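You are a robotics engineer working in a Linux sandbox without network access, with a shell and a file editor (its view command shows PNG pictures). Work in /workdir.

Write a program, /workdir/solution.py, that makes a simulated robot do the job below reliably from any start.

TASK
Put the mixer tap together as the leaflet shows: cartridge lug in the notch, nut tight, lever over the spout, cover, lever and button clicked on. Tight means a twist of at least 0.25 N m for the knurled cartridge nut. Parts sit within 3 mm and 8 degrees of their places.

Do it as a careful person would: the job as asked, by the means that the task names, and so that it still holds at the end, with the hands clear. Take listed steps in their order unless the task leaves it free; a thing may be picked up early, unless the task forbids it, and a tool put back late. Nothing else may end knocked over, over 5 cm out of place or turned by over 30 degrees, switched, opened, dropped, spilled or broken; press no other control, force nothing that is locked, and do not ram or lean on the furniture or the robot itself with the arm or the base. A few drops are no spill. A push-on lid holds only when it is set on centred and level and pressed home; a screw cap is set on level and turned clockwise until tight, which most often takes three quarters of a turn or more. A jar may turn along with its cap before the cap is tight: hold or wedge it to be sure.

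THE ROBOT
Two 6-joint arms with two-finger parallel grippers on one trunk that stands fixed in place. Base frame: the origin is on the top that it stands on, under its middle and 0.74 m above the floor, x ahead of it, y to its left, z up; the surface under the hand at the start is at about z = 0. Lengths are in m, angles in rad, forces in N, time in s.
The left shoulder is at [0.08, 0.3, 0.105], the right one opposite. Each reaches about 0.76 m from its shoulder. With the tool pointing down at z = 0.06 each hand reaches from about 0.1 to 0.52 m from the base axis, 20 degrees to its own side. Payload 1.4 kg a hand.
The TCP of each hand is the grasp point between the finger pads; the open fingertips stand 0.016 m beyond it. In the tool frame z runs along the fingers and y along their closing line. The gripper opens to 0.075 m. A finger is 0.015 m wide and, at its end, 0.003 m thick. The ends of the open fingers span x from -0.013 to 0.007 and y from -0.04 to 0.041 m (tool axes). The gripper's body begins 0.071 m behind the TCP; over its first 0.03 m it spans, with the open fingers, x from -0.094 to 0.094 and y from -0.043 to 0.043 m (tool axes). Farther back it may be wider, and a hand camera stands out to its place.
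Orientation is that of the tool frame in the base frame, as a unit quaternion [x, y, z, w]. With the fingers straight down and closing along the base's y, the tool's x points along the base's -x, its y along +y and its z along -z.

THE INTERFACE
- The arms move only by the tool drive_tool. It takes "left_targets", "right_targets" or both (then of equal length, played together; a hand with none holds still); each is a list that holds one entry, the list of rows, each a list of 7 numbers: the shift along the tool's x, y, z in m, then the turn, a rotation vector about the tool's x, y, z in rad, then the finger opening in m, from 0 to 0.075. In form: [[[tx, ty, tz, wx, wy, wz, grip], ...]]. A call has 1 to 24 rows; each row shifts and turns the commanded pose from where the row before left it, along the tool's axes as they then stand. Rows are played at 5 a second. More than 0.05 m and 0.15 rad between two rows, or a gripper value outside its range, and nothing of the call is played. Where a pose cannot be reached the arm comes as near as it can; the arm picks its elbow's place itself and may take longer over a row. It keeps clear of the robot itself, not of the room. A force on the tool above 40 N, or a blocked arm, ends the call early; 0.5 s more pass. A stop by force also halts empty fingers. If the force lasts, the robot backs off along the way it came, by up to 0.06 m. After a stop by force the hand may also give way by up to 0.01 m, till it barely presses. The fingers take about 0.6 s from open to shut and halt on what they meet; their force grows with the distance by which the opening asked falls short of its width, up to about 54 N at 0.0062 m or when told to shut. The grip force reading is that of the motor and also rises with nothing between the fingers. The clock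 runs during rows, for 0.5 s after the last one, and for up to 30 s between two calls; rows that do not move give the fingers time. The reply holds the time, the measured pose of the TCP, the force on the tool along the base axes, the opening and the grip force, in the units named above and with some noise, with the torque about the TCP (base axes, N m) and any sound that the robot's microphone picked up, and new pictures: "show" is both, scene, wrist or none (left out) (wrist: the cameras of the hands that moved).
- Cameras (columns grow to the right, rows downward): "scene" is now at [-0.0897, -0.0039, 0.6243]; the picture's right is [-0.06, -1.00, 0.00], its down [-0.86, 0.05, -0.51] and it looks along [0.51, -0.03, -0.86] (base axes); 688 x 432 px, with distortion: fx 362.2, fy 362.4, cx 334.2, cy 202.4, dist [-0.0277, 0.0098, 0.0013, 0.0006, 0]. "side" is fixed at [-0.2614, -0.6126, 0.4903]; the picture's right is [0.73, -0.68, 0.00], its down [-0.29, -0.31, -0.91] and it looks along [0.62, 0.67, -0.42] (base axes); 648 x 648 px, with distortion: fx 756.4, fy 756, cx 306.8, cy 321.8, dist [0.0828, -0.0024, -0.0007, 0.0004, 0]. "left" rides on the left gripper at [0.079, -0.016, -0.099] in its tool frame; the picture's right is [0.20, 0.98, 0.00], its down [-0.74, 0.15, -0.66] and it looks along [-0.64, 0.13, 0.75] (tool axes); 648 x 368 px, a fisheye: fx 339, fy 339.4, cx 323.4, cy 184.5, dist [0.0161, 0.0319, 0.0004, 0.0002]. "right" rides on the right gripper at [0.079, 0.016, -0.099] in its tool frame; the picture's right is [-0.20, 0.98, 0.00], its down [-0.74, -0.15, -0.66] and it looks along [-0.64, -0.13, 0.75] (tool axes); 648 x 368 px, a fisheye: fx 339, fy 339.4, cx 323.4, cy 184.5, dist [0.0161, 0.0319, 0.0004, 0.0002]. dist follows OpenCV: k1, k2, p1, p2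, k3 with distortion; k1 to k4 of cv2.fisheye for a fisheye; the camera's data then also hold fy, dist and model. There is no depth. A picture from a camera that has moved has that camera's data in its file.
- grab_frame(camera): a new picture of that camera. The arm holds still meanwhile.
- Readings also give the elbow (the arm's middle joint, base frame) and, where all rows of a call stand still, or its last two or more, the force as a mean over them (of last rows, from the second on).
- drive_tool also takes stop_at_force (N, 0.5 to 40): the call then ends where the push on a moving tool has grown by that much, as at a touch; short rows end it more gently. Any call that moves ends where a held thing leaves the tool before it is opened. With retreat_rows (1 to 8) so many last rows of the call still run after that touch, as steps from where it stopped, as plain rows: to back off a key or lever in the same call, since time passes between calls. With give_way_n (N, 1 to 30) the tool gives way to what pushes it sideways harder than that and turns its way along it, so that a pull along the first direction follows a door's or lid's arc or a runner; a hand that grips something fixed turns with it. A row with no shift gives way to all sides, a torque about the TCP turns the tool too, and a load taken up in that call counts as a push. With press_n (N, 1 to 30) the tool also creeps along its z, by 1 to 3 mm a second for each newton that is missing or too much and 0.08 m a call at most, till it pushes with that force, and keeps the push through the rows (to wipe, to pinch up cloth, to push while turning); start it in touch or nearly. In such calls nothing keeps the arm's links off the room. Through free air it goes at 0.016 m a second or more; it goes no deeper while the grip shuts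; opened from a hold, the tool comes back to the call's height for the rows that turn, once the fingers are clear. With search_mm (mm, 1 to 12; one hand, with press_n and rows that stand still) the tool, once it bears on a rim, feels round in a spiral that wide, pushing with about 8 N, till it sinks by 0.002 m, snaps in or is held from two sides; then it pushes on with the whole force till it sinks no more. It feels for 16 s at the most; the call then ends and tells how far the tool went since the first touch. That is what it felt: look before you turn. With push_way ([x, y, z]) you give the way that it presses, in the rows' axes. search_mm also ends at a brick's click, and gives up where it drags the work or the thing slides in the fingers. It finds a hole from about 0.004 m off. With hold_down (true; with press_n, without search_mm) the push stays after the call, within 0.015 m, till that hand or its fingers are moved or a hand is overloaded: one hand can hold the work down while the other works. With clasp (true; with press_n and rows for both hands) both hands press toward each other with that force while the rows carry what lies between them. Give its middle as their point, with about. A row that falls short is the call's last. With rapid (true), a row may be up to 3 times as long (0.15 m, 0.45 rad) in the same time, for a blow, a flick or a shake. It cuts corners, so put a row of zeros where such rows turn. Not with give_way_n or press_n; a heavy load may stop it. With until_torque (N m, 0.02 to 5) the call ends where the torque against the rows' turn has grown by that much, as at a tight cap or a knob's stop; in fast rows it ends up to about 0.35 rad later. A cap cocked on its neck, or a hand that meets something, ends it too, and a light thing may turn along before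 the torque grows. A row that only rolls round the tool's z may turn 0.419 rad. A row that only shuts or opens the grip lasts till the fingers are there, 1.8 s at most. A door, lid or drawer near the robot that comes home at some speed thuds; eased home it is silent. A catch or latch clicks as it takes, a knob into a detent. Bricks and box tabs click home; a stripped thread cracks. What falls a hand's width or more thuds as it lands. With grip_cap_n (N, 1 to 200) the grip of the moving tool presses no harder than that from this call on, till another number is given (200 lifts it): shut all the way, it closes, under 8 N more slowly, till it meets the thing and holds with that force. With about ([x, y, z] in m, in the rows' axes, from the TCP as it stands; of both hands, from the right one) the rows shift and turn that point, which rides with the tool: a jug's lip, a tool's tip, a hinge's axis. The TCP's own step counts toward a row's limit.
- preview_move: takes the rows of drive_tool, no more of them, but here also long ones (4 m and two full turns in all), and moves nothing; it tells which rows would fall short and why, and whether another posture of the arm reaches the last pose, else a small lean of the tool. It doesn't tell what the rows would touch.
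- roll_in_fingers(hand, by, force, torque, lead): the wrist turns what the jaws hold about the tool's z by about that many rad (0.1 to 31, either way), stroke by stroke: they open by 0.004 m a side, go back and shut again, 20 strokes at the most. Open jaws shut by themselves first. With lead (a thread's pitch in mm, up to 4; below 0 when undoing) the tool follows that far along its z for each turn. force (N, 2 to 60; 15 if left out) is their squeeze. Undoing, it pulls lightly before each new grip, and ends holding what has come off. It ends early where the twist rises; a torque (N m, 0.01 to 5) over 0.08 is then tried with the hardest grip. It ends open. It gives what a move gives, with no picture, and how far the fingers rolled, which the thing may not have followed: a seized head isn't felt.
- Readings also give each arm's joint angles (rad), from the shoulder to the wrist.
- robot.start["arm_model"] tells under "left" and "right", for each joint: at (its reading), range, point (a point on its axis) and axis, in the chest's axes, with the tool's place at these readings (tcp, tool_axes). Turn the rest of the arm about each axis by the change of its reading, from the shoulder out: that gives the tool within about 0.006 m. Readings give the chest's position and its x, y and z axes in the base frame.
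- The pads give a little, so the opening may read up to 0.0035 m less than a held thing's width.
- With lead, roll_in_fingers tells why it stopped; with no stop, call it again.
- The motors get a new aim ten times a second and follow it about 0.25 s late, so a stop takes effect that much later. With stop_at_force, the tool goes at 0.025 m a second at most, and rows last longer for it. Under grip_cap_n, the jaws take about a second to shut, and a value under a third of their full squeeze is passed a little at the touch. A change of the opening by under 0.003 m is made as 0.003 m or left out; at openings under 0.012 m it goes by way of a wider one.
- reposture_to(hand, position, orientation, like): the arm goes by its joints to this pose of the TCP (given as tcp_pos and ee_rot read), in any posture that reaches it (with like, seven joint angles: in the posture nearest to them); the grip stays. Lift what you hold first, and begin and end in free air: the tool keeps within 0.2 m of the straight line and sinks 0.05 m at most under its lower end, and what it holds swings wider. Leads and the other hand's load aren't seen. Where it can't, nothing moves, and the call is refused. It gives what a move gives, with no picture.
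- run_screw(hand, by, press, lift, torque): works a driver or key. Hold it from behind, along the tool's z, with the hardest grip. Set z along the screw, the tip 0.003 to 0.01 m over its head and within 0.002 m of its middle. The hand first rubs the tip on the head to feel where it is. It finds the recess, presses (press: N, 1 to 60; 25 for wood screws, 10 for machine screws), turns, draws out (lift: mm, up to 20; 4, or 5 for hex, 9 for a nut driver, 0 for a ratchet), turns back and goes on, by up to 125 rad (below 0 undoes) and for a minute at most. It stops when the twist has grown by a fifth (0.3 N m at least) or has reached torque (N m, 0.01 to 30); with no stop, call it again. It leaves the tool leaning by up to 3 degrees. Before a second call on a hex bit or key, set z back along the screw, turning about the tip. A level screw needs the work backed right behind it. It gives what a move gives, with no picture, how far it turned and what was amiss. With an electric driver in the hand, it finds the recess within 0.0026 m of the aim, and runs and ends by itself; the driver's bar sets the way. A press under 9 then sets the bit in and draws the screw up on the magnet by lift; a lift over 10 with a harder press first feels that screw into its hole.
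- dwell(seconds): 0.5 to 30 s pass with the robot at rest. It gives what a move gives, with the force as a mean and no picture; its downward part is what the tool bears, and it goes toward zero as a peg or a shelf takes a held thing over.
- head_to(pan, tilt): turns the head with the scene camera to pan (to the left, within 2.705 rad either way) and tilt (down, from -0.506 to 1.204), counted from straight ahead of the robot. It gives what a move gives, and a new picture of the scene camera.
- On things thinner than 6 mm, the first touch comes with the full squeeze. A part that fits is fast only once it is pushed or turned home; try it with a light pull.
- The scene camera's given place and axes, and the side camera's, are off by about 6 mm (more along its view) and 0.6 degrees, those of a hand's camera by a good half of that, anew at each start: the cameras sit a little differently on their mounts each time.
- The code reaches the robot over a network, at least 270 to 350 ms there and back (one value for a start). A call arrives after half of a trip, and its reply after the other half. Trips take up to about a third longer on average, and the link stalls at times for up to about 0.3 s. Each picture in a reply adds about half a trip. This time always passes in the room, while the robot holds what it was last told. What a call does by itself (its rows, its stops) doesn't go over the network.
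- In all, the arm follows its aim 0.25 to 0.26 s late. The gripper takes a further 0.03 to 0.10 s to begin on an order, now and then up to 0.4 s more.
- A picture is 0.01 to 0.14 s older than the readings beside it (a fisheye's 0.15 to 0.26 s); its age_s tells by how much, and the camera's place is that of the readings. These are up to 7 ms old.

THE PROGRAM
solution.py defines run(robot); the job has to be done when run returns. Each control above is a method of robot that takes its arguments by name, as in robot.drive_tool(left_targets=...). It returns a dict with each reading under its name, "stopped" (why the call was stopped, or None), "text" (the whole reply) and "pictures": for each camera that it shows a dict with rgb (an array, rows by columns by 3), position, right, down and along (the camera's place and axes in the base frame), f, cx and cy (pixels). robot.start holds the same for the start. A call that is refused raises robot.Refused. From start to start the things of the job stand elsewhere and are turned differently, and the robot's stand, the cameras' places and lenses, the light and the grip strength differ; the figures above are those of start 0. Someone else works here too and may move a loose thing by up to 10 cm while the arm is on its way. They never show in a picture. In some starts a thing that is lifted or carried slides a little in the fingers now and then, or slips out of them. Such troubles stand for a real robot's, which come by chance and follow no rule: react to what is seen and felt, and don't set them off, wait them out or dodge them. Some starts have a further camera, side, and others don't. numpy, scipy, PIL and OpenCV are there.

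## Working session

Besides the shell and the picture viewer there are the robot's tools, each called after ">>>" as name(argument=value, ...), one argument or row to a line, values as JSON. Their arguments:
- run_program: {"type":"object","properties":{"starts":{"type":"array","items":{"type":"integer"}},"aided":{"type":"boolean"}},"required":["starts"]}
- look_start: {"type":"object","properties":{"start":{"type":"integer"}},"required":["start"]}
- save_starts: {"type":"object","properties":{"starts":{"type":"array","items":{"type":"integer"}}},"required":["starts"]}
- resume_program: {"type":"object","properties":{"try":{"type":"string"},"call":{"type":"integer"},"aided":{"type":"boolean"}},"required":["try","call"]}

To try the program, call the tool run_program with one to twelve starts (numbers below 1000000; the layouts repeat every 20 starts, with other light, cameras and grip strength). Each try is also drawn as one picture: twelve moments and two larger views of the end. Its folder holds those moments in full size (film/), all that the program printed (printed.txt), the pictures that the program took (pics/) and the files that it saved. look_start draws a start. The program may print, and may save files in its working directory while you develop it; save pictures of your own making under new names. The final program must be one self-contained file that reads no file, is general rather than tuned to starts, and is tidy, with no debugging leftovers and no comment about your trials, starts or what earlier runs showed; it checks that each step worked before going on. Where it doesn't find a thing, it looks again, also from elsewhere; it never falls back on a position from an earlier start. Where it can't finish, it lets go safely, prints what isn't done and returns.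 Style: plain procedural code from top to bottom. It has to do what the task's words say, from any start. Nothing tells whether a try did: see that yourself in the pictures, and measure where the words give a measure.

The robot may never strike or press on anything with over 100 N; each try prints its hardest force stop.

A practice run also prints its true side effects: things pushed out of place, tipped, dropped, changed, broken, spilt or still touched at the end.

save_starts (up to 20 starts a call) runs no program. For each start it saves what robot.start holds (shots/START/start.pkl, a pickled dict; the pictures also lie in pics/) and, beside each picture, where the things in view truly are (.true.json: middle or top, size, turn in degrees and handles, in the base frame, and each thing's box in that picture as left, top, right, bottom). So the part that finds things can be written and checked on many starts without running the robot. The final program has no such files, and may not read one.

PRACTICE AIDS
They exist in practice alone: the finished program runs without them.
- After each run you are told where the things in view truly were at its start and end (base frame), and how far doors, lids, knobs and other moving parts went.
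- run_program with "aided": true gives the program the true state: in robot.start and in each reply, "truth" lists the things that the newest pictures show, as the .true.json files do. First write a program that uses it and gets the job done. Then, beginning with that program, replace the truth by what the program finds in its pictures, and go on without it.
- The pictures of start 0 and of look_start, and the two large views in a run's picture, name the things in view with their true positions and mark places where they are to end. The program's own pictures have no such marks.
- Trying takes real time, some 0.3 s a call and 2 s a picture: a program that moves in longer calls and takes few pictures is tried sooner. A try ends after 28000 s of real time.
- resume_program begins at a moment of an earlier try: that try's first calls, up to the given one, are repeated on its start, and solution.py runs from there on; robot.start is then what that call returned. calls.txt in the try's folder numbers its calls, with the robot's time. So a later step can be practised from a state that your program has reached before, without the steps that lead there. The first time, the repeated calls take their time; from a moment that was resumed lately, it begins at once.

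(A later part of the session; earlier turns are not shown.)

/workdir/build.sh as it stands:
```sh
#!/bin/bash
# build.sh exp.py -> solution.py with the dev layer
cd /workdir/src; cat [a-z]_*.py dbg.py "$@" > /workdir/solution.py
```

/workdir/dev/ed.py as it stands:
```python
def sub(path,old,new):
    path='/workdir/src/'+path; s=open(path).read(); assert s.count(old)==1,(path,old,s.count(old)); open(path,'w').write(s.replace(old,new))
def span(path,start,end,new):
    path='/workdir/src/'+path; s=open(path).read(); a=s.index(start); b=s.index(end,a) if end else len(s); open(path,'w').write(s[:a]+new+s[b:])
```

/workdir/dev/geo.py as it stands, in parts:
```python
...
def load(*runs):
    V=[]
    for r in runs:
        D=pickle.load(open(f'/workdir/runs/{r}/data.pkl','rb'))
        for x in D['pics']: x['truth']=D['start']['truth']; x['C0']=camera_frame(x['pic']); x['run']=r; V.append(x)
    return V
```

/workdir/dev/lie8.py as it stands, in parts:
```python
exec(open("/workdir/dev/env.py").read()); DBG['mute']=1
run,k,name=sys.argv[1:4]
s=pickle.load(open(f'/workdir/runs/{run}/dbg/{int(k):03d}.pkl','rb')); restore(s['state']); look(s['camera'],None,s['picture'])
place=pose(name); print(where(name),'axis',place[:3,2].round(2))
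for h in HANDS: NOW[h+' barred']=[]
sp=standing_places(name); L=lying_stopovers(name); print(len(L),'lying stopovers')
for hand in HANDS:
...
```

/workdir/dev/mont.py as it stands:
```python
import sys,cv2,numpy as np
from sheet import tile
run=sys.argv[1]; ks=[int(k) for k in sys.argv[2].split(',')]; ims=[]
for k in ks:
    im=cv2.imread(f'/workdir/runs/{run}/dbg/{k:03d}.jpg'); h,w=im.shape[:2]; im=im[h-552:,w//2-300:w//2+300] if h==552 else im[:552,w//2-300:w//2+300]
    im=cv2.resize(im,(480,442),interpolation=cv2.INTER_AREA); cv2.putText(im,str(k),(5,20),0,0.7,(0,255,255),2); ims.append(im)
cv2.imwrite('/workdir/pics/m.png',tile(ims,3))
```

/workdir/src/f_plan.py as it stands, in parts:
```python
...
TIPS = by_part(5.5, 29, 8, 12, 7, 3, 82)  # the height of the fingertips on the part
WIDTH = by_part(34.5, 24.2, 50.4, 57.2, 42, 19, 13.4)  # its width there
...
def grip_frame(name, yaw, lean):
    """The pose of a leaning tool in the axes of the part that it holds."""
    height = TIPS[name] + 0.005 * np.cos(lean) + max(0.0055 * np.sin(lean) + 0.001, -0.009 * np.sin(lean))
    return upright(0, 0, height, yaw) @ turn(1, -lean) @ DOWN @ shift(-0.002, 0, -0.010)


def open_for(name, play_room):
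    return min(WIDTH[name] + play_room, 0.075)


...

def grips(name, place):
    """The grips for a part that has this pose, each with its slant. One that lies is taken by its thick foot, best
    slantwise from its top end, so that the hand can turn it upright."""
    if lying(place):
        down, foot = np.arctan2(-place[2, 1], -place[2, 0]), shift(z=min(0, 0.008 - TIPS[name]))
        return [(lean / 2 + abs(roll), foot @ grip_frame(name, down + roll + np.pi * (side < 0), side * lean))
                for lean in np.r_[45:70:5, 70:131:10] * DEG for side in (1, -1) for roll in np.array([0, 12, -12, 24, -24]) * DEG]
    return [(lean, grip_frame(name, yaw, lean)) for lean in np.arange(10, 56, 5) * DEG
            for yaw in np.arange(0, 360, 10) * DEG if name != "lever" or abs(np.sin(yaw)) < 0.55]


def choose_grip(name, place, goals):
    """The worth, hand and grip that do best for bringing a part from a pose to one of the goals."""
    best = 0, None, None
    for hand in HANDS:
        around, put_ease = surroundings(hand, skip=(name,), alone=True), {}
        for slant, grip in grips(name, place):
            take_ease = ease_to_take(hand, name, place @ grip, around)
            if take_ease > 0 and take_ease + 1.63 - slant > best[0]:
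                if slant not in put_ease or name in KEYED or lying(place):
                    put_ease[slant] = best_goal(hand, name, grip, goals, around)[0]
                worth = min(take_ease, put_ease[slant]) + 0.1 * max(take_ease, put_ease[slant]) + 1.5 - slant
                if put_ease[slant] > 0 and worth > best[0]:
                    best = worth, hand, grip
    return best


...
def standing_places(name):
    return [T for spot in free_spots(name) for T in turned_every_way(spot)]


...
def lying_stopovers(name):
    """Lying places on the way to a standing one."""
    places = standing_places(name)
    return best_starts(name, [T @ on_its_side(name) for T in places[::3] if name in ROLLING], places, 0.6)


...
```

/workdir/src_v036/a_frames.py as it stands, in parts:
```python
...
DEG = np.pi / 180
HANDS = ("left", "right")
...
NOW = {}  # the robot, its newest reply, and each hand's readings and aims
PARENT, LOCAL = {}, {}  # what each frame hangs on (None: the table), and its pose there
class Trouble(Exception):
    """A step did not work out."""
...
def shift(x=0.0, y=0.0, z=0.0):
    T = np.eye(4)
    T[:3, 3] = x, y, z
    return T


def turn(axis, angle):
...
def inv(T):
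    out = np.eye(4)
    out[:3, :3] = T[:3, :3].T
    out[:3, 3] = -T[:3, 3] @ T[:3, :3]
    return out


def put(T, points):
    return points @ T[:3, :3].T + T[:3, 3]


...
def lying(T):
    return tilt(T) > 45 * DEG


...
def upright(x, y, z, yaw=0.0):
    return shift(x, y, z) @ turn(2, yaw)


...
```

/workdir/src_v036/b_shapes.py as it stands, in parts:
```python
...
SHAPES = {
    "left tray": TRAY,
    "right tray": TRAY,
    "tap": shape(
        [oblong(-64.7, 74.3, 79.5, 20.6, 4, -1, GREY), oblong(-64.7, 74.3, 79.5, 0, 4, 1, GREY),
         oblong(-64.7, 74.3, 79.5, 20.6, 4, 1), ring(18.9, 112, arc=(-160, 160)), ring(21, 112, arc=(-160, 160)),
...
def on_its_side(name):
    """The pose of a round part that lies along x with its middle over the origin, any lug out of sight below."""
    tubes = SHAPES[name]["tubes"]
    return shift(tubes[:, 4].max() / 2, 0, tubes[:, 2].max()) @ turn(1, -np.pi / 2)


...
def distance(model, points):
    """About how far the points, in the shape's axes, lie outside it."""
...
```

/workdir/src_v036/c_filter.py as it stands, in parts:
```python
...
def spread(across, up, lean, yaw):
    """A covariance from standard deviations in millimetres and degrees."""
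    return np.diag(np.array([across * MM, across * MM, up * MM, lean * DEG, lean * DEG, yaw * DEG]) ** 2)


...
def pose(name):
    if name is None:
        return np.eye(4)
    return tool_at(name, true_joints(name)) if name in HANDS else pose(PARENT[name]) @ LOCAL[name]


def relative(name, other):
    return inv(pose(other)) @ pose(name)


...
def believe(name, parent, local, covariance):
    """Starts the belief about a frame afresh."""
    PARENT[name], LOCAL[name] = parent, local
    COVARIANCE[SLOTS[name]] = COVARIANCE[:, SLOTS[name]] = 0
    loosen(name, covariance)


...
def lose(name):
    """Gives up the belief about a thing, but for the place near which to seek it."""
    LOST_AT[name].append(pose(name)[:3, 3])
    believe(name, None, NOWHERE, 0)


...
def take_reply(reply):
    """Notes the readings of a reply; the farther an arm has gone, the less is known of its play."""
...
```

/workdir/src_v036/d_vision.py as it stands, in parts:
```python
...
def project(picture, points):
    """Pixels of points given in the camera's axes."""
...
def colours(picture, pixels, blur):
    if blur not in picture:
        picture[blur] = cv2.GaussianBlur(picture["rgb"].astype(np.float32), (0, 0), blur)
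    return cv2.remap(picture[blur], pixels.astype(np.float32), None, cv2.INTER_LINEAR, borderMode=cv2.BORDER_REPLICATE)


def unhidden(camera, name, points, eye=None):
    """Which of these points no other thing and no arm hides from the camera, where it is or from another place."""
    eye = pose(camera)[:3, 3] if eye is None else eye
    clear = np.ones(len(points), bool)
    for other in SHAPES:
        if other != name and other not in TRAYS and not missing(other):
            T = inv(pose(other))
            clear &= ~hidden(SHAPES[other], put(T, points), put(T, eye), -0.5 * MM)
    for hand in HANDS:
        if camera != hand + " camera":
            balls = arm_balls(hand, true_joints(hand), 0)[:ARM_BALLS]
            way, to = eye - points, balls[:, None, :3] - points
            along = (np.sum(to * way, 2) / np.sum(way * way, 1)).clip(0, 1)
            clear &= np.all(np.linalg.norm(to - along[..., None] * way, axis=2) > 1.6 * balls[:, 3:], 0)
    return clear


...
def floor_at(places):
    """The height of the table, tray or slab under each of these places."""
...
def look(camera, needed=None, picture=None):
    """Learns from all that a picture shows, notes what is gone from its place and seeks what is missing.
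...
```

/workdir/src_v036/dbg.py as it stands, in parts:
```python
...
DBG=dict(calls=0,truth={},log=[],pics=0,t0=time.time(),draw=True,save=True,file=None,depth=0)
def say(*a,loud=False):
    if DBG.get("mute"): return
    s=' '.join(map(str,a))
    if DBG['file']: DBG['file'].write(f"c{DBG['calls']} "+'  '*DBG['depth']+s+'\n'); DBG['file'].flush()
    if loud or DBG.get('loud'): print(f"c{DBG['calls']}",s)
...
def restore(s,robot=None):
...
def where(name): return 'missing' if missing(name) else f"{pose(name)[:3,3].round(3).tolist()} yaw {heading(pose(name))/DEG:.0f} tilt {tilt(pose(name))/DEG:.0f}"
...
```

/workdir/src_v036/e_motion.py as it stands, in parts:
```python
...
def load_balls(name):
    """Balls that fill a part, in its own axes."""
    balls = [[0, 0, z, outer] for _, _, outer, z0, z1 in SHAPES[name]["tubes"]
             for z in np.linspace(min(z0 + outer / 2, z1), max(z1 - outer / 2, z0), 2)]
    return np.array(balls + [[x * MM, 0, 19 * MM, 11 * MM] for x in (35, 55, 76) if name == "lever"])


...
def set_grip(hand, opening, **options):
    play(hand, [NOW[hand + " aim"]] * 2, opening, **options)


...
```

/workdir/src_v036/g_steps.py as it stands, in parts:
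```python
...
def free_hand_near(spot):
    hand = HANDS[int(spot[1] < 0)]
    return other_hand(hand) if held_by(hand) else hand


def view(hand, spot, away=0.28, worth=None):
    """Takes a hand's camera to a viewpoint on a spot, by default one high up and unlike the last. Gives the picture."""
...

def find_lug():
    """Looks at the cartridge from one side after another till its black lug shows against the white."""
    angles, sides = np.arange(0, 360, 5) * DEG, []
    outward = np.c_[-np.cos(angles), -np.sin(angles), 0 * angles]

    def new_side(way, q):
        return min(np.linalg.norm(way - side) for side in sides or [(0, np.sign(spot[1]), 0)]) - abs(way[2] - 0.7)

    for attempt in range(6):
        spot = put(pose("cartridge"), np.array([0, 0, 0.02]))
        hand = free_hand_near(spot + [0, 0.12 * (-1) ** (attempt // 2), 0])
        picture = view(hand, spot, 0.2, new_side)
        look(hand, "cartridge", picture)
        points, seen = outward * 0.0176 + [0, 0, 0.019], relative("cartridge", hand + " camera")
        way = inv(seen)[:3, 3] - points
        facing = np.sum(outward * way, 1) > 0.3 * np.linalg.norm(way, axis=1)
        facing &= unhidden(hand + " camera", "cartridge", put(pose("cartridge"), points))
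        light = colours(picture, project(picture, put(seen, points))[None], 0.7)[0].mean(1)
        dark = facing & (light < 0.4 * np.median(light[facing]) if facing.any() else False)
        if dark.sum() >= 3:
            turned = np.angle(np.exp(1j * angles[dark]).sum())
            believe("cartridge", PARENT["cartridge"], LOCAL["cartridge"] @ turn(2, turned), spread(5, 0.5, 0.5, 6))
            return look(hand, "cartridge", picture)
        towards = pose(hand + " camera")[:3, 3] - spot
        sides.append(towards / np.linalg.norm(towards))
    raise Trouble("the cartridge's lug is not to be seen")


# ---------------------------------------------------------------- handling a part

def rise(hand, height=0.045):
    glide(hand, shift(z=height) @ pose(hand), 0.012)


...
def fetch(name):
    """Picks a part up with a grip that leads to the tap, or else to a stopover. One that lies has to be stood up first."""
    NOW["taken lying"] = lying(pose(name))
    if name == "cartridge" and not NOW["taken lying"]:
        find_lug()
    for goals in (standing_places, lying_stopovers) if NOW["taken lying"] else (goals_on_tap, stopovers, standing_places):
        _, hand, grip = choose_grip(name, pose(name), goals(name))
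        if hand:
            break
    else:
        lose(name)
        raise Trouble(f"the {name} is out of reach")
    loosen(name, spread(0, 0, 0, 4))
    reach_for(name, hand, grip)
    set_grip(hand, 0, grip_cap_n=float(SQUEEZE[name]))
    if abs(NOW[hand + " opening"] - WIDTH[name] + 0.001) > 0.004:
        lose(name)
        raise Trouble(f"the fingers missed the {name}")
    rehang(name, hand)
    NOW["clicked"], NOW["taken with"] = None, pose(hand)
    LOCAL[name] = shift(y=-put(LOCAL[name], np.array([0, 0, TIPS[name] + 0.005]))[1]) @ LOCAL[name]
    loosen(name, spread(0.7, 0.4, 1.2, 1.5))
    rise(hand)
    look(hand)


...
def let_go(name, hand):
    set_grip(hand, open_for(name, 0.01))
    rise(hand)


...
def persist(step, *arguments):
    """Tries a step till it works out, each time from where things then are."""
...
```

```bash
cd /workdir/dev; python3 - <<'EOF'
from ed import sub, span
span('f_plan.py','def grips(name, place):','def choose_grip','''def grips(name, place):
    """The grips for a part that has this pose, each with its slant. One that lies is taken slantwise from its top end,
    so that the hand can turn it upright, or else by its thick foot, to be laid down in a better place."""
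    if not lying(place):
        return [(lean, grip_frame(name, yaw, lean)) for lean in np.arange(10, 56, 5) * DEG
                for yaw in np.arange(0, 360, 10) * DEG if name != "lever" or abs(np.sin(yaw)) < 0.55]
    down, foot = np.arctan2(-place[2, 1], -place[2, 0]), min(0, 0.008 - TIPS[name])
    return [(lean / 2 + abs(roll), shift(z=foot * (lean > 1.1)) @ grip_frame(name, down + roll + yaw, side * lean))
            for lean in np.r_[45:61:5, 70:131:10] * DEG for side, yaw in ((1, 0), (-1, np.pi))
            for roll in np.array([0, 12, -12, 24, -24]) * DEG]


''')
sub('g_steps.py','''    if abs(NOW[hand + " opening"] - WIDTH[name] + 0.001) > 0.004:
        lose(name)''','''    if not -0.005 < NOW[hand + " opening"] - WIDTH[name] < (0.016 if NOW["taken lying"] else 0.003):
        lose(name)''')
sub('g_steps.py','''    set_grip(hand, open_for(name, 0.01))
    rise(hand)''','''    set_grip(hand, max(WIDTH[name], NOW[hand + " opening"]) + 0.01)
    rise(hand)''')
EOF
cat > lie9.py <<'EOF'
exec(open("/workdir/dev/env.py").read()); DBG['mute']=1
run,k,name=sys.argv[1:4]
s=pickle.load(open(f'/workdir/runs/{run}/dbg/{int(k):03d}.pkl','rb')); restore(s['state']); look(s['camera'],None,s['picture'])
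for h in HANDS: NOW[h+' barred']=[]
t=time.process_time(); sp=standing_places(name); L=lying_stopovers(name); print(len(L),'lying stopovers',time.process_time()-t)
def show(T,goals):
    t=time.process_time(); w,h,g=choose_grip(name,T,goals)
    if not h: return f'none {time.process_time()-t:.1f}s'
    tool=T@g
    return f'{h} w{w:.2f} lean {np.arccos(-g[2,2])/DEG:.0f} roll {np.arcsin(tool[2,1])/DEG:.0f} {time.process_time()-t:.1f}s'
print(show(pose(name),sp),'|',show(pose(name),L))
src=open('/workdir/src_v036/f_plan.py').read(); old=src[src.index('def grips('):src.index('def choose_grip')].replace('def grips','def old_grips'); exec(old); new_grips=grips
R=np.random.default_rng(1); res=[]
while len(res)<int(sys.argv[4]):
    p=np.array([[R.uniform(0.16,0.5),R.uniform(-0.1,0.42),0,R.uniform(-np.pi,np.pi)]]); p[0,2]=floor_at(p)[0]
    T=upright(*p[0])@on_its_side(name)
    if p[0,0]>NOW['leaflet'][0]-0.03 or min(distance(SHAPES[o],put(inv(pose(o))@T,load_balls(name)[:,:3])).min() for o in ('tap','nut'))<0.016: continue
    r=[]
    for grips in (old_grips,new_grips): r.append(2 if choose_grip(name,T,sp)[1] else 1 if choose_grip(name,T,L)[1] else 0)
    res.append(r)
    if 0 in r: print(p[0].round(2),r,flush=True)
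res=np.array(res); print([np.bincount(res[:,i],minlength=3) for i in (0,1)])
EOF
time python3 lie9.py 036_start133 28 cartridge 80
```

```text
13 lying stopovers 9.662577102
none 0.1s | right w0.99 lean 100 roll 24 0.1s
[0.44 0.11 0.   0.31] [0, 2]
[0.17 0.29 0.   0.24] [0, 0]
[0.23 0.04 0.   1.57] [0, 2]
[ 0.25 -0.02  0.    2.95] [0, 1]
[ 0.17  0.17  0.   -0.26] [0, 1]
[0.21 0.33 0.   1.15] [0, 2]
[0.46 0.12 0.   0.56] [0, 2]
[0.17 0.25 0.   2.63] [0, 2]
[ 0.44 -0.07  0.02  2.05] [0, 2]
[ 0.2   0.23  0.   -0.75] [0, 1]
[ 0.33  0.01  0.02 -2.31] [0, 0]
[0.19 0.4  0.   0.25] [0, 1]
[ 0.45  0.39  0.   -3.  ] [0, 1]
[ 0.44 -0.07  0.02 -2.56] [0, 1]
[ 0.46  0.12  0.   -2.63] [0, 1]
[ 0.42 -0.07  0.02 -2.1 ] [0, 1]
[0.33 0.12 0.   0.48] [0, 2]
[array([17, 24, 39]), array([ 2, 24, 54])]
real	1m2.131s
user	1m2.445s
sys	0m0.075s
```

```bash
cd /workdir; cat src/x1.py; sed -n 75,82p runs/036_start133/calls.txt | cut -c1-160; cat > src/x4.py <<'EOF'


def main(robot):
    restore('/workdir/runs/036_start133/cp_78.pkl', robot); take_reply(robot.start)
    for name in ('cartridge',):
        persist(fit_part, name); say('OK', name, loud=True)
    persist(clear_hands)
EOF
./build.sh x4.py
```

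```text
def main(robot):
    begin(robot); out=[]; R=np.random.default_rng(int(abs(robot.start['left_tcp_pos'][0]*1e4+robot.start['right_tcp_pos'][2]*1e7)))
    for name in TRAYS: pass
    NOW['leaflet']=(1,0)
    for hand in HANDS: follow(hand,np.linspace(true_joints(hand),PARKED[hand],12)[1:])
    for hand in HANDS:
        s=1 if hand=='left' else -1
        mid=joints_for(hand,upright(0.33,s*0.1,0.17,-s*0.3)@turn(1,-0.5)@DOWN)
        follow(hand,np.linspace(true_joints(hand),mid,14)[1:])
        T0=read_pose(hand,NOW[hand+' aim']); n=0; o=other_hand(hand); O=arm_balls(o,true_joints(o),0.075)
        while n<450:
            T=upright(R.uniform(0.05,0.36),s*R.uniform(-0.3,0.55),R.uniform(0.008,0.06) if n%3 else R.uniform(0.06,0.17),R.uniform(-np.pi,np.pi))@turn(1,-R.uniform(-0.5,1.0))@DOWN
            q=joints_for(hand,T)
            if joint_room(q)<0.08: continue
            b=arm_balls(hand,q,0.06); g1,g2,g3=gap(b[14:],b[:6]),gap(b[2:],POLE),gap(b[2:],O)
            if (b[7:,2]-b[7:,3]).min()<-0.005 or min(g1,g2,g3)<0.01 or (b[14:,0]-b[14:,3]).min()>0.17: continue
            q1=q+[0,-0.1,-0.35,0.1,0,0]
            A,B=read_pose(hand,q1),read_pose(hand,q)
            try: r=robot.r.preview_move(**{hand+'_targets':[[[*twist(inv(T0)@A).tolist(),0.06],[*twist(inv(A)@B).tolist(),0.06]]]})
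            except robot.Refused as e: continue
            out.append((hand,q,g1,g2,g3,r['text'])); n+=1
        follow(hand,np.linspace(true_joints(hand),PARKED[hand],14)[1:])
    pickle.dump(out,open('prev.pkl','wb'))
75 176.7 s drive_tool
76 178.7 s drive_tool
77 180.9 s drive_tool
78 183.2 s dwell
79 183.6 s grab_frame
80 185.2 s reposture_to
81 187.9 s drive_tool
82 188.3 s grab_frame
```

>>> resume_program(
  try="036_start133",
  call=78,
)

```text
start 133: the program crashed; ended at 809 s after 228 calls; force stops 0; side effects: none; picture: runs/037_start133/film.png
truly, at the start (base frame, m): tap body middle [0.368, 0.007, 0.056], turned -90.0 degrees; seal plate middle [0.285, 0.185, 0.011], turned -90.0 degrees; tap cartridge middle [0.36, 0.253, 0.034], turned -180.0 degrees; waste rod middle [0.46, -0.305, 0.053], turned -90.0 degrees; knurled cartridge nut middle [0.45, 0.19, 0.017], turned -90.0 degrees; dome cover middle [0.445, -0.22, 0.024], turned -90.0 degrees; tap lever middle [0.317, -0.225, 0.021], turned -90.0 degrees; lever button middle [0.31, -0.305, 0.011], turned -90.0 degrees; green lever tray middle [0.37, -0.26, 0.02], turned -90.0 degrees; green cartridge tray middle [0.37, 0.22, 0.006], turned -90.0 degrees; mixer tap leaflet middle [0.617, -0.02, 0.133], turned -90.0 degrees; blue sleeve tray middle [0.57, 0.484, -0.189], turned -90.0 degrees
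truly, at the end (base frame, m): tap body middle [0.368, 0.007, 0.056], turned -90.0 degrees; seal plate middle [0.392, 0.007, 0.09], turned -116.0 degrees; tap cartridge middle [0.386, 0.169, 0.034], turned -118.0 degrees; waste rod middle [0.46, -0.305, 0.053], turned -90.0 degrees; knurled cartridge nut middle [0.45, 0.19, 0.017], turned -90.0 degrees; dome cover middle [0.445, -0.22, 0.024], turned -90.0 degrees; tap lever middle [0.317, -0.225, 0.021], turned -90.0 degrees; lever button middle [0.31, -0.305, 0.011], turned -90.0 degrees; green cartridge tray middle [0.37, 0.22, 0.006], turned -90.0 degrees; mixer tap leaflet middle [0.617, -0.02, 0.133], turned -90.0 degrees; green lever tray middle [0.37, -0.26, 0.02], turned -90.0 degrees
c82 found cartridge [0.226, 0.239, 0.019] yaw -156 tilt 93 
c86 TROUBLE fit_part cartridge there is no room to grip the cartridge
c94 LOSE cartridge [0.225, 0.238, 0.019] yaw 88 tilt 93 pic 5
c94 TROUBLE fit_part cartridge the cartridge is not where it was
c104 found cartridge [0.227, 0.238, 0.018] yaw -6 tilt 88 
c110 LOSE cartridge [0.226, 0.238, 0.017] yaw -2 tilt 88 pic 10
c110 TROUBLE fit_part cartridge the cartridge is not where it was
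c118 found cartridge [0.226, 0.236, 0.019] yaw -133 tilt 90 
c149 TROUBLE fit_part cartridge no grip on the cartridge leads to the tap
c162 SLID cartridge [-1.7  1.   4.3 -2.6  2.9  1.4] 0.63 pic 21
c175 TROUBLE fit_part cartridge no grip on the cartridge leads to the tap
c195 TROUBLE fit_part cartridge the cartridge's lug is not to be seen
c220 ! drive_tool stopped in row 5 (left hand): the held thing left the tool; the commanded pose is now the measured one
c221 LOSE cartridge [0.413, 0.123, 0.149] yaw 159 tilt 9 pic 40
c221 TROUBLE fit_part cartridge the cartridge slipped out of the fingers
c225 found cartridge [0.385, 0.169, 0.005] yaw 154 tilt 0 
c240 TROUBLE fit_part cartridge the cartridge's lug is not to be seen
c258 TROUBLE fit_part cartridge the cartridge's lug is not to be seen
c273 TROUBLE fit_part cartridge the cartridge's lug is not to be seen
c290 TROUBLE fit_part cartridge the cartridge's lug is not to be seen
c306 TROUBLE fit_part cartridge the cartridge's lug is not to be seen
c306 == end: sim 808s real 1048s cpu 117s pics 77
Traceback (most recent call last):
  File "solution.py", line 1839, in <lambda>
    f=globals()[name]; globals()[name]=lambda *a,**k: g(f,*a,**k)
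                                                      ~^^^^^^^^^^
  File "solution.py", line 1895, in _
    try: (globals().get('main') or f)(Spy(robot))
         ~~~~~~~~~~~~~~~~~~~~~~~~~~~~^^^^^^^^^^^^
  File "solution.py", line 1902, in main
    persist(fit_part, name); say('OK', name, loud=True)
    ~~~~~~~^^^^^^^^^^^^^^^^
  File "solution.py", line 1741, in persist
    raise Trouble(last)
<run_path>.Trouble: the cartridge's lug is not to be seen
```

```bash
cd /workdir/dev; grep -v "back_off\|scene" ../runs/037_start133/log.txt | cut -c1-150 | head -100; python3 mont.py 037_start133 2,5,10,14,16,21
```

```text
c78 == fit_part('cartridge',): sim 183s real 183s cpu 0s pics 0
c78 fit_part cartridge
c82   found cartridge [0.226, 0.239, 0.019] yaw -156 tilt 93 
c82   pic 1 left 2.2s: left tr 0.76/76|right t 0.82/22|tap 0.68/65|nut 0.82/76
c82   fetch cartridge
c82     grip cartridge right lean 25 yaw -14
c86     pic 2 right 0.1s: left tr 0.70/19|cartrid 0.65/103
c86   TROUBLE fit_part cartridge there is no room to grip the cartridge
c89 == fit_part('cartridge',): sim 217s real 229s cpu 12s pics 3
c89 fit_part cartridge
c90   fetch cartridge
c90     grip cartridge right lean 25 yaw -14
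c92     pic 4 right 0.1s: left tr 0.72/21|cartrid 0.67/101
c94     LOSE cartridge [0.225, 0.238, 0.019] yaw 88 tilt 93 pic 5
c94     pic 5 right 0.1s: 
c94   TROUBLE fit_part cartridge the cartridge is not where it was
c97 == fit_part('cartridge',): sim 238s real 260s cpu 21s pics 6
c97 fit_part cartridge
c102   pic 7 left 2.5s: left tr 0.79/46
c104   found cartridge [0.227, 0.238, 0.018] yaw -6 tilt 88 
c104   pic 8 left 3.0s: left tr 0.82/57|nut 0.79/63
c104   fetch cartridge
c104     grip cartridge right lean 24 yaw -19
c108     pic 9 right 0.1s: left tr 0.77/18|cartrid 0.76/50
c110     LOSE cartridge [0.226, 0.238, 0.017] yaw -2 tilt 88 pic 10
c110     pic 10 right 0.1s: 
c110   TROUBLE fit_part cartridge the cartridge is not where it was
c113 == fit_part('cartridge',): sim 291s real 333s cpu 37s pics 11
c113 fit_part cartridge
c118   found cartridge [0.226, 0.236, 0.019] yaw -133 tilt 90 
c118   pic 12 left 2.7s: left tr 0.80/77|tap 0.81/24|nut 0.78/76
c118   fetch cartridge
c118     grip cartridge right lean 26 yaw -15
c122     pic 13 right 0.1s: left tr 0.74/20|cartrid 0.63/113
c124     pic 14 right 0.1s: left tr 0.80/17|cartrid 0.67/71
c132     pic 15 right 0.2s: left tr 0.80/32|cartrid 0.57/91
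c132   set_down cartridge
c134     pic 16 right 0.2s: left tr 0.73/46|tap 0.42/24|nut 0.73/20|cartrid 0.59/95
c149     pic 17 right 0.2s: left tr 0.71/44|tap 0.41/22|cartrid 0.65/106|nut 0.81/48
c149   TROUBLE fit_part cartridge no grip on the cartridge leads to the tap
c152 == fit_part('cartridge',): sim 388s real 498s cpu 67s pics 18
c152 fit_part cartridge
c153   fetch cartridge
c153     grip cartridge left lean 47 yaw -33
c157     pic 19 left 0.2s: left tr 0.77/65|right t 0.83/23|tap 0.60/286|cartrid 0.67/112|nut 0.76/65|cover 0.72/37|lever 0.74/120|button 0.79/12|rod 0
c159     pic 20 left 0.3s: left tr 0.80/67|right t 0.72/23|tap 0.56/205|cartrid 0.53/121|nut 0.72/24|cover 0.72/100|lever 0.75/112|button 0.79/47|rod 
c162     SLID cartridge [-1.7  1.   4.3 -2.6  2.9  1.4] 0.63 pic 21
c162     pic 21 left 0.3s: left tr 0.83/64|right t 0.83/24|tap 0.59/282|nut 0.75/39|cover 0.70/48|lever 0.73/125|button 0.78/12|rod 0.66/42|cartrid 0.
c162   set_down cartridge
c165     pic 22 left 0.2s: left tr 0.82/69|nut 0.77/76|cartrid 0.57/72
c175     pic 23 left 0.1s: left tr 0.82/65|cartrid 0.70/105|nut 0.79/76
c175   TROUBLE fit_part cartridge no grip on the cartridge leads to the tap
c178 == fit_part('cartridge',): sim 444s real 590s cpu 77s pics 24
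c178 fit_part cartridge
c179   fetch cartridge
c179     find_lug
c181       pic 25 left 0.1s: left tr 0.75/65|cartrid 0.62/125|nut 0.75/76
c184       pic 26 left 0.2s: left tr 0.84/59|right t 0.77/39|tap 0.66/182|cartrid 0.72/117|nut 0.83/76|lever 0.64/63|button 0.73/52|rod 0.66/30
c187       pic 27 left 0.1s: left tr 0.75/66|cartrid 0.69/121|nut 0.78/63
c189       pic 28 left 0.1s: left tr 0.78/40|cartrid 0.67/123|nut 0.79/31
c192       pic 29 left 0.2s: left tr 0.84/65|right t 0.83/31|tap 0.71/177|cartrid 0.69/115|nut 0.80/39|lever 0.48/16
c195       pic 30 left 0.1s: left tr 0.83/66|tap 0.57/53|cartrid 0.71/116|nut 0.77/27
c195   TROUBLE fit_part cartridge the cartridge's lug is not to be seen
c195 == fit_part('cartridge',): sim 495s real 656s cpu 83s pics 31
c195 fit_part cartridge
c196   fetch cartridge
c196     find_lug
c198       pic 32 left 0.1s: left tr 0.80/57|cartrid 0.65/124|nut 0.73/76
c201       pic 33 left 0.2s: left tr 0.80/55|right t 0.69/16|tap 0.56/90|cartrid 0.75/115|nut 0.83/76|lever 0.56/49|button 0.74/52
c203       pic 34 left 0.1s: left tr 0.82/58|right t 0.74/51|tap 0.55/109|cartrid 0.72/118|nut 0.82/58|lever 0.76/74|button 0.72/33
c206       pic 35 left 0.2s: left tr 0.73/61|tap 0.52/27|cartrid 0.70/117|nut 0.82/76
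c209       pic 36 left 0.1s: left tr 0.79/53|cartrid 0.63/119|nut 0.69/53
c209       pic 37 left 0.1s: left tr 0.79/53|cartrid 0.77/125|nut 0.70/53
c209     -> [0.32, 0.221, 0.005] yaw 138 tilt 0
c209     grip cartridge left lean 25 yaw -92
c212     pic 38 left 0.2s: left tr 0.80/52|right t 0.68/25|tap 0.63/186|cartrid 0.78/103|nut 0.81/76|lever 0.67/28|rod 0.68/19
c214     pic 39 left 0.1s: left tr 0.83/39|tap 0.63/119|cartrid 0.81/111|nut 0.83/76|lever 0.78/23
c219     pic 40 left 0.2s: left tr 0.79/45|tap 0.67/74|nut 0.83/76|lever 0.73/19|cartrid 0.77/89
c220   ! drive_tool stopped in row 5 (left hand): the held thing left the tool; the commanded pose is now the measured one
c221   LOSE cartridge [0.413, 0.123, 0.149] yaw 159 tilt 9 pic 40
c221   TROUBLE fit_part cartridge the cartridge slipped out of the fingers
c221 == fit_part('cartridge',): sim 565s real 745s cpu 90s pics 41
c221 fit_part cartridge
c225   found cartridge [0.385, 0.169, 0.005] yaw 154 tilt 0 
c225   pic 42 left 2.6s: left tr 0.82/48|tap 0.69/76|nut 0.80/76
c225   fetch cartridge
c225     find_lug
c228       pic 43 left 0.1s: left tr 0.77/85|cartrid 0.79/121|nut 0.76/67
c231       pic 44 left 0.2s: left tr 0.81/32|right t 0.78/35|tap 0.64/156|cartrid 0.80/118|nut 0.75/35|lever 0.70/58|button 0.77/53
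c233       pic 45 left 0.1s: left tr 0.83/51|tap 0.71/204|cartrid 0.78/113|nut 0.82/50
c235       pic 46 left 0.1s: left tr 0.73/62|cartrid 0.74/129|nut 0.71/73
c238       pic 47 left 0.1s: left tr 0.76/47|tap 0.66/150|cartrid 0.79/114|nut 0.81/76
c240       pic 48 left 0.1s: left tr 0.81/60|tap 0.66/40|cartrid 0.80/117|nut 0.76/61
c240   TROUBLE fit_part cartridge the cartridge's lug is not to be seen
c243 == fit_part('cartridge',): sim 629s real 825s cpu 98s pics 49
c243 fit_part cartridge
c244   fetch cartridge
c244     find_lug
c246       pic 50 left 0.1s: left tr 0.74/80|tap 0.75/34|cartrid 0.80/123|nut 0.76/57
c249       pic 51 left 0.2s: left tr 0.81/48|right t 0.75/27|tap 0.68/253|cartrid 0.82/116|nut 0.82/76|cover 0.65/31|lever 0.60/59|button 0.74/39|rod 
```

View /workdir/pics/m.png

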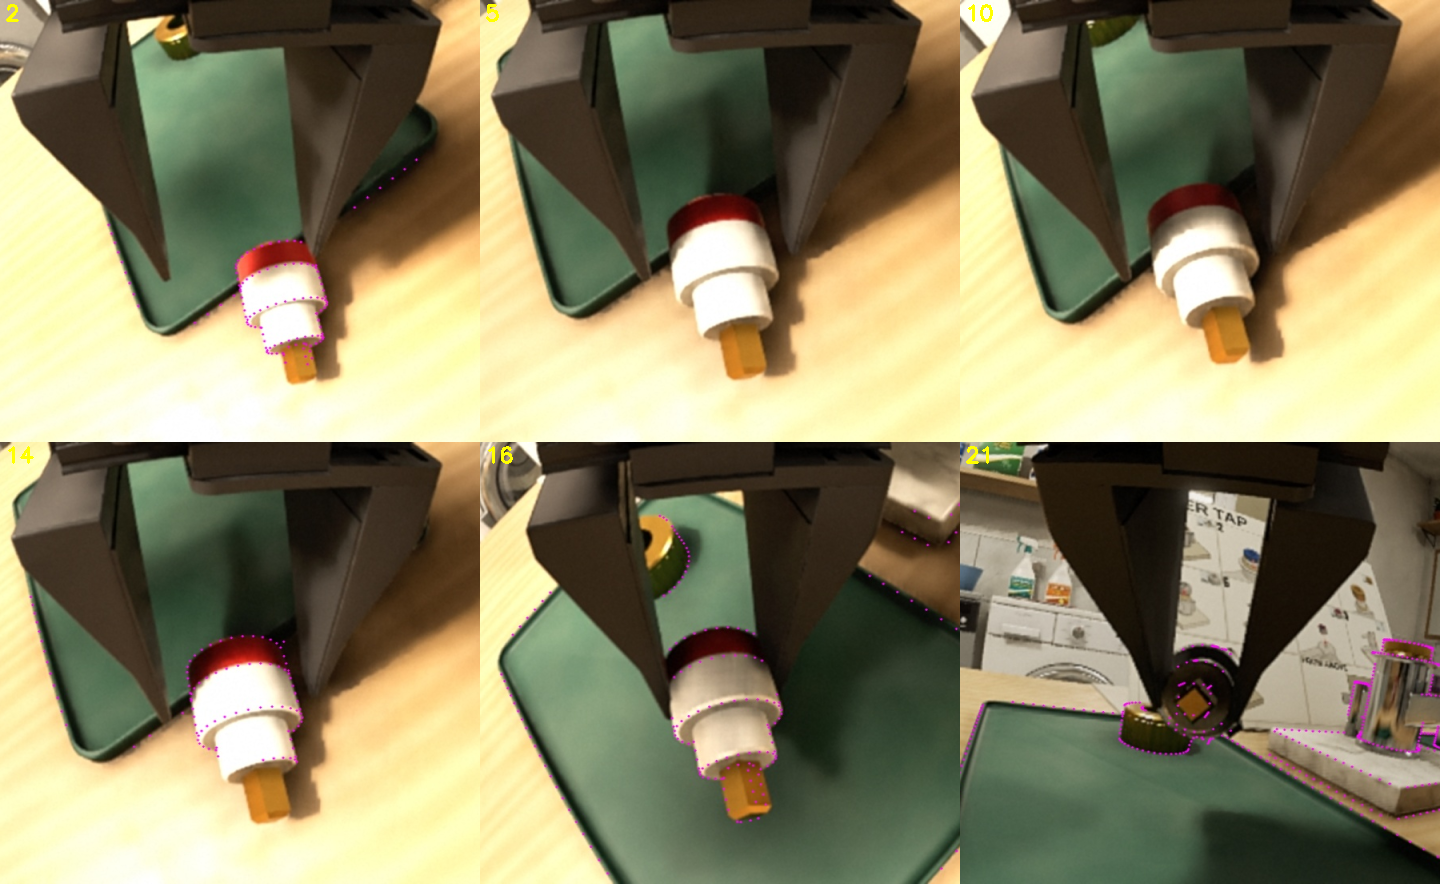

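```bash
cd /workdir/dev; python3 mont.py 037_start133 43,44,45,46,47,48
```

```text
(no output)
```

View /workdir/pics/m.png

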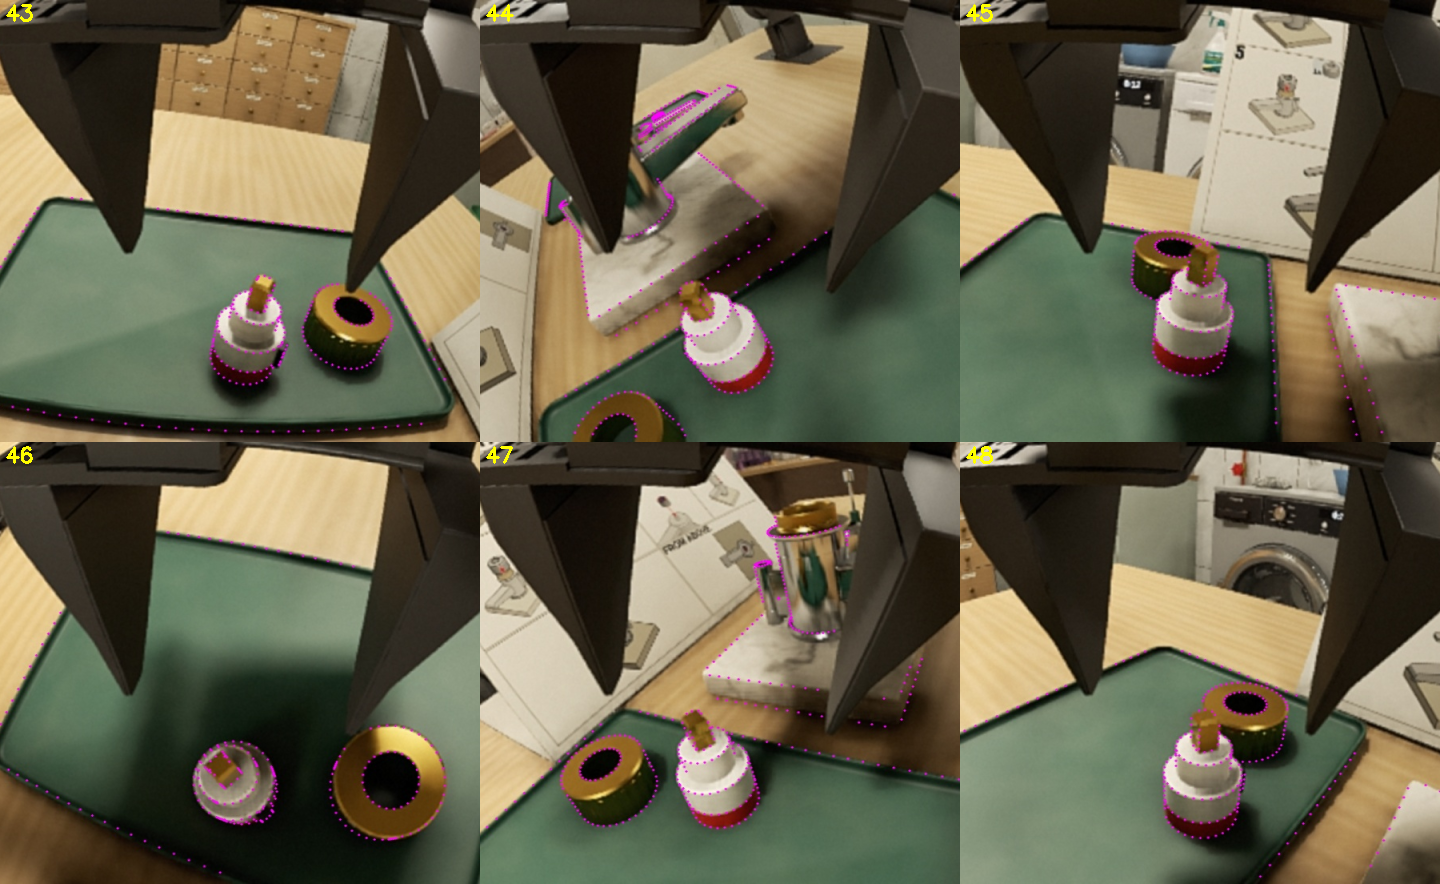

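```bash
cd /workdir/dev; python3 - <<'EOF'
from ed import sub, span
sub('d_vision.py','''            along = (np.sum(to * way, 2) / np.sum(way * way, 1)).clip(0, 1)
            clear &= np.all(np.linalg.norm(to - along[..., None] * way, axis=2) > 1.6 * balls[:, 3:], 0)
''','''            along = np.sum(to * way, 2) / np.sum(way * way, 1)
            near = np.linalg.norm(to - along[..., None] * way, axis=2) < 1.6 * balls[:, 3:]
            clear &= ~np.any(near & (along > 0) & (along < 1), 0)
''')
span('g_steps.py','def find_lug():','# ---------------------------------------------------------------- handling a part','''def find_lug():
    """Looks at the cartridge from one side after another, the inner one first, till its black lug shows against the
    white. If it never does, it is on the side that stayed out of sight."""
    angles, spot = np.arange(0, 360, 5) * DEG, put(pose("cartridge"), np.array([0, 0, 0.02]))
    outward = np.c_[-np.cos(angles), -np.sin(angles), 0 * angles]
    points, chance = outward * 0.0176 + [0, 0, 0.019], 1.2 - np.sign(spot[1]) * outward @ pose("cartridge")[1, :3]

    def new_side(way, q):
        return 3 * np.average((outward @ (way @ pose("cartridge")[:3, :3])).clip(0), weights=chance) - abs(way[2] - 0.7)

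    for attempt in range(5):
        hand = free_hand_near(spot + [0, 0.12 * (-1) ** (attempt // 2), 0])
        picture = view(hand, spot, 0.2, new_side)
        look(hand, "cartridge", picture)
        seen = relative("cartridge", hand + " camera")
        way = inv(seen)[:3, 3] - points
        facing = np.sum(outward * way, 1) > 0.3 * np.linalg.norm(way, axis=1)
        facing &= unhidden(hand + " camera", "cartridge", put(pose("cartridge"), points))
        light = colours(picture, project(picture, put(seen, points))[None], 0.7)[0].mean(1)
        dark = facing & (light < 0.4 * np.median(light[facing]) if facing.any() else False)
        if dark.sum() >= 3:
            chance, vagueness = dark, 6
            break
        chance, vagueness = np.where(facing & ~dark, 0.001, chance), 15
    if chance.max() < 0.1:
        raise Trouble("the cartridge's lug is not to be seen")
    turned = turn(2, np.angle(chance @ np.exp(1j * angles)))
    believe("cartridge", PARENT["cartridge"], LOCAL["cartridge"] @ turned, spread(5, 0.5, 0.5, vagueness))
    look(hand, "cartridge", picture)


''')
EOF
cat re2.py; python3 re2.py 037_start133 5,10,14; sed -n 225,226p ../runs/037_start133/calls.txt; ls ../runs/037_start133/*.pkl
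```

```text
exec(open("/workdir/dev/env.py").read()); DBG['mute']=1
run=sys.argv[1]
for k in map(int,sys.argv[2].split(',')):
    p=pickle.load(open(f"/workdir/runs/{run}/dbg/{k:03d}.pkl",'rb')); restore(p['state']); was=[n for n in THINGS if missing(n)]
    try: out=look(p['camera'],p['needed'],p['picture']); e=''
    except Trouble as t: out={}; e=t
    print(k,p['camera'],p['needed'],'|'.join(f'{n[:7]} {share(s):.2f}/{len(s)}' for n,s in out.items()),e,'NEW',[n+' '+where(n) for n in was if not missing(n)],'LOST',[n for n in THINGS if missing(n) and n not in was])
5 right cartridge cartrid 0.68/32  NEW [] LOST []
10 right cartridge left tr 0.75/13|cartrid 0.75/56  NEW [] LOST []
14 right cartridge left tr 0.80/17|cartrid 0.67/71  NEW [] LOST []
225 571.4 s grab_frame
226 580.4 s drive_tool
../runs/037_start133/cp_113.pkl
../runs/037_start133/cp_152.pkl
../runs/037_start133/cp_178.pkl
../runs/037_start133/cp_195.pkl
../runs/037_start133/cp_221.pkl
../runs/037_start133/cp_243.pkl
../runs/037_start133/cp_258.pkl
../runs/037_start133/cp_273.pkl
../runs/037_start133/cp_290.pkl
../runs/037_start133/cp_306.pkl
../runs/037_start133/cp_78.pkl
../runs/037_start133/cp_89.pkl
../runs/037_start133/cp_97.pkl
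../runs/037_start133/log.pkl
```

```bash
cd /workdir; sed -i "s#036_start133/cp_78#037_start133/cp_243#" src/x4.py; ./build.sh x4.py
```

```text
(no output)
```

>>> resume_program(
  try="037_start133",
  call=243,
)

```text
start 133: the program ran to its end; ended at 907 s after 136 calls; force stops 0; side effects: none; picture: runs/038_start133/film.png
truly, at the start (base frame, m): tap body middle [0.368, 0.007, 0.056], turned -90.0 degrees; seal plate middle [0.285, 0.185, 0.011], turned -90.0 degrees; tap cartridge middle [0.36, 0.253, 0.034], turned -180.0 degrees; waste rod middle [0.46, -0.305, 0.053], turned -90.0 degrees; knurled cartridge nut middle [0.45, 0.19, 0.017], turned -90.0 degrees; dome cover middle [0.445, -0.22, 0.024], turned -90.0 degrees; tap lever middle [0.317, -0.225, 0.021], turned -90.0 degrees; lever button middle [0.31, -0.305, 0.011], turned -90.0 degrees; green lever tray middle [0.37, -0.26, 0.02], turned -90.0 degrees; green cartridge tray middle [0.37, 0.22, 0.006], turned -90.0 degrees; mixer tap leaflet middle [0.617, -0.02, 0.133], turned -90.0 degrees; blue sleeve tray middle [0.57, 0.484, -0.189], turned -90.0 degrees
truly, at the end (base frame, m): tap body middle [0.368, 0.007, 0.056], turned -90.0 degrees; tap cartridge middle [0.394, 0.008, 0.125], turned -92.0 degrees; waste rod middle [0.46, -0.305, 0.053], turned -90.0 degrees; knurled cartridge nut middle [0.45, 0.19, 0.017], turned -90.0 degrees; dome cover middle [0.445, -0.22, 0.024], turned -90.0 degrees; tap lever middle [0.318, -0.225, 0.021], turned -90.0 degrees; lever button middle [0.31, -0.305, 0.011], turned -90.0 degrees; green lever tray middle [0.37, -0.26, 0.02], turned -90.0 degrees; green cartridge tray middle [0.37, 0.22, 0.006],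 turned -90.0 degrees
c246 LOSE cartridge [0.385, 0.169, 0.005] yaw 152 tilt 0 pic 1
c246 found cartridge [0.479, 0.157, 0.023] yaw 175 tilt 88 
c246 TROUBLE fit_part cartridge the cartridge is not where it was
c271 TROUBLE fit_part cartridge no grip on the cartridge leads to the tap
c288 SLID cartridge [ 0.2 -0.  -0.   1.   4.  -0. ] 0.56 pic 11
c291 SLID cartridge [0. 0. 0. 0. 0. 0.] 0.54 pic 12
c305 TROUBLE fit_part cartridge no grip on the cartridge leads to the tap
c378 OK cartridge
c379 == end: sim 907s real 953s cpu 50s pics 27
```

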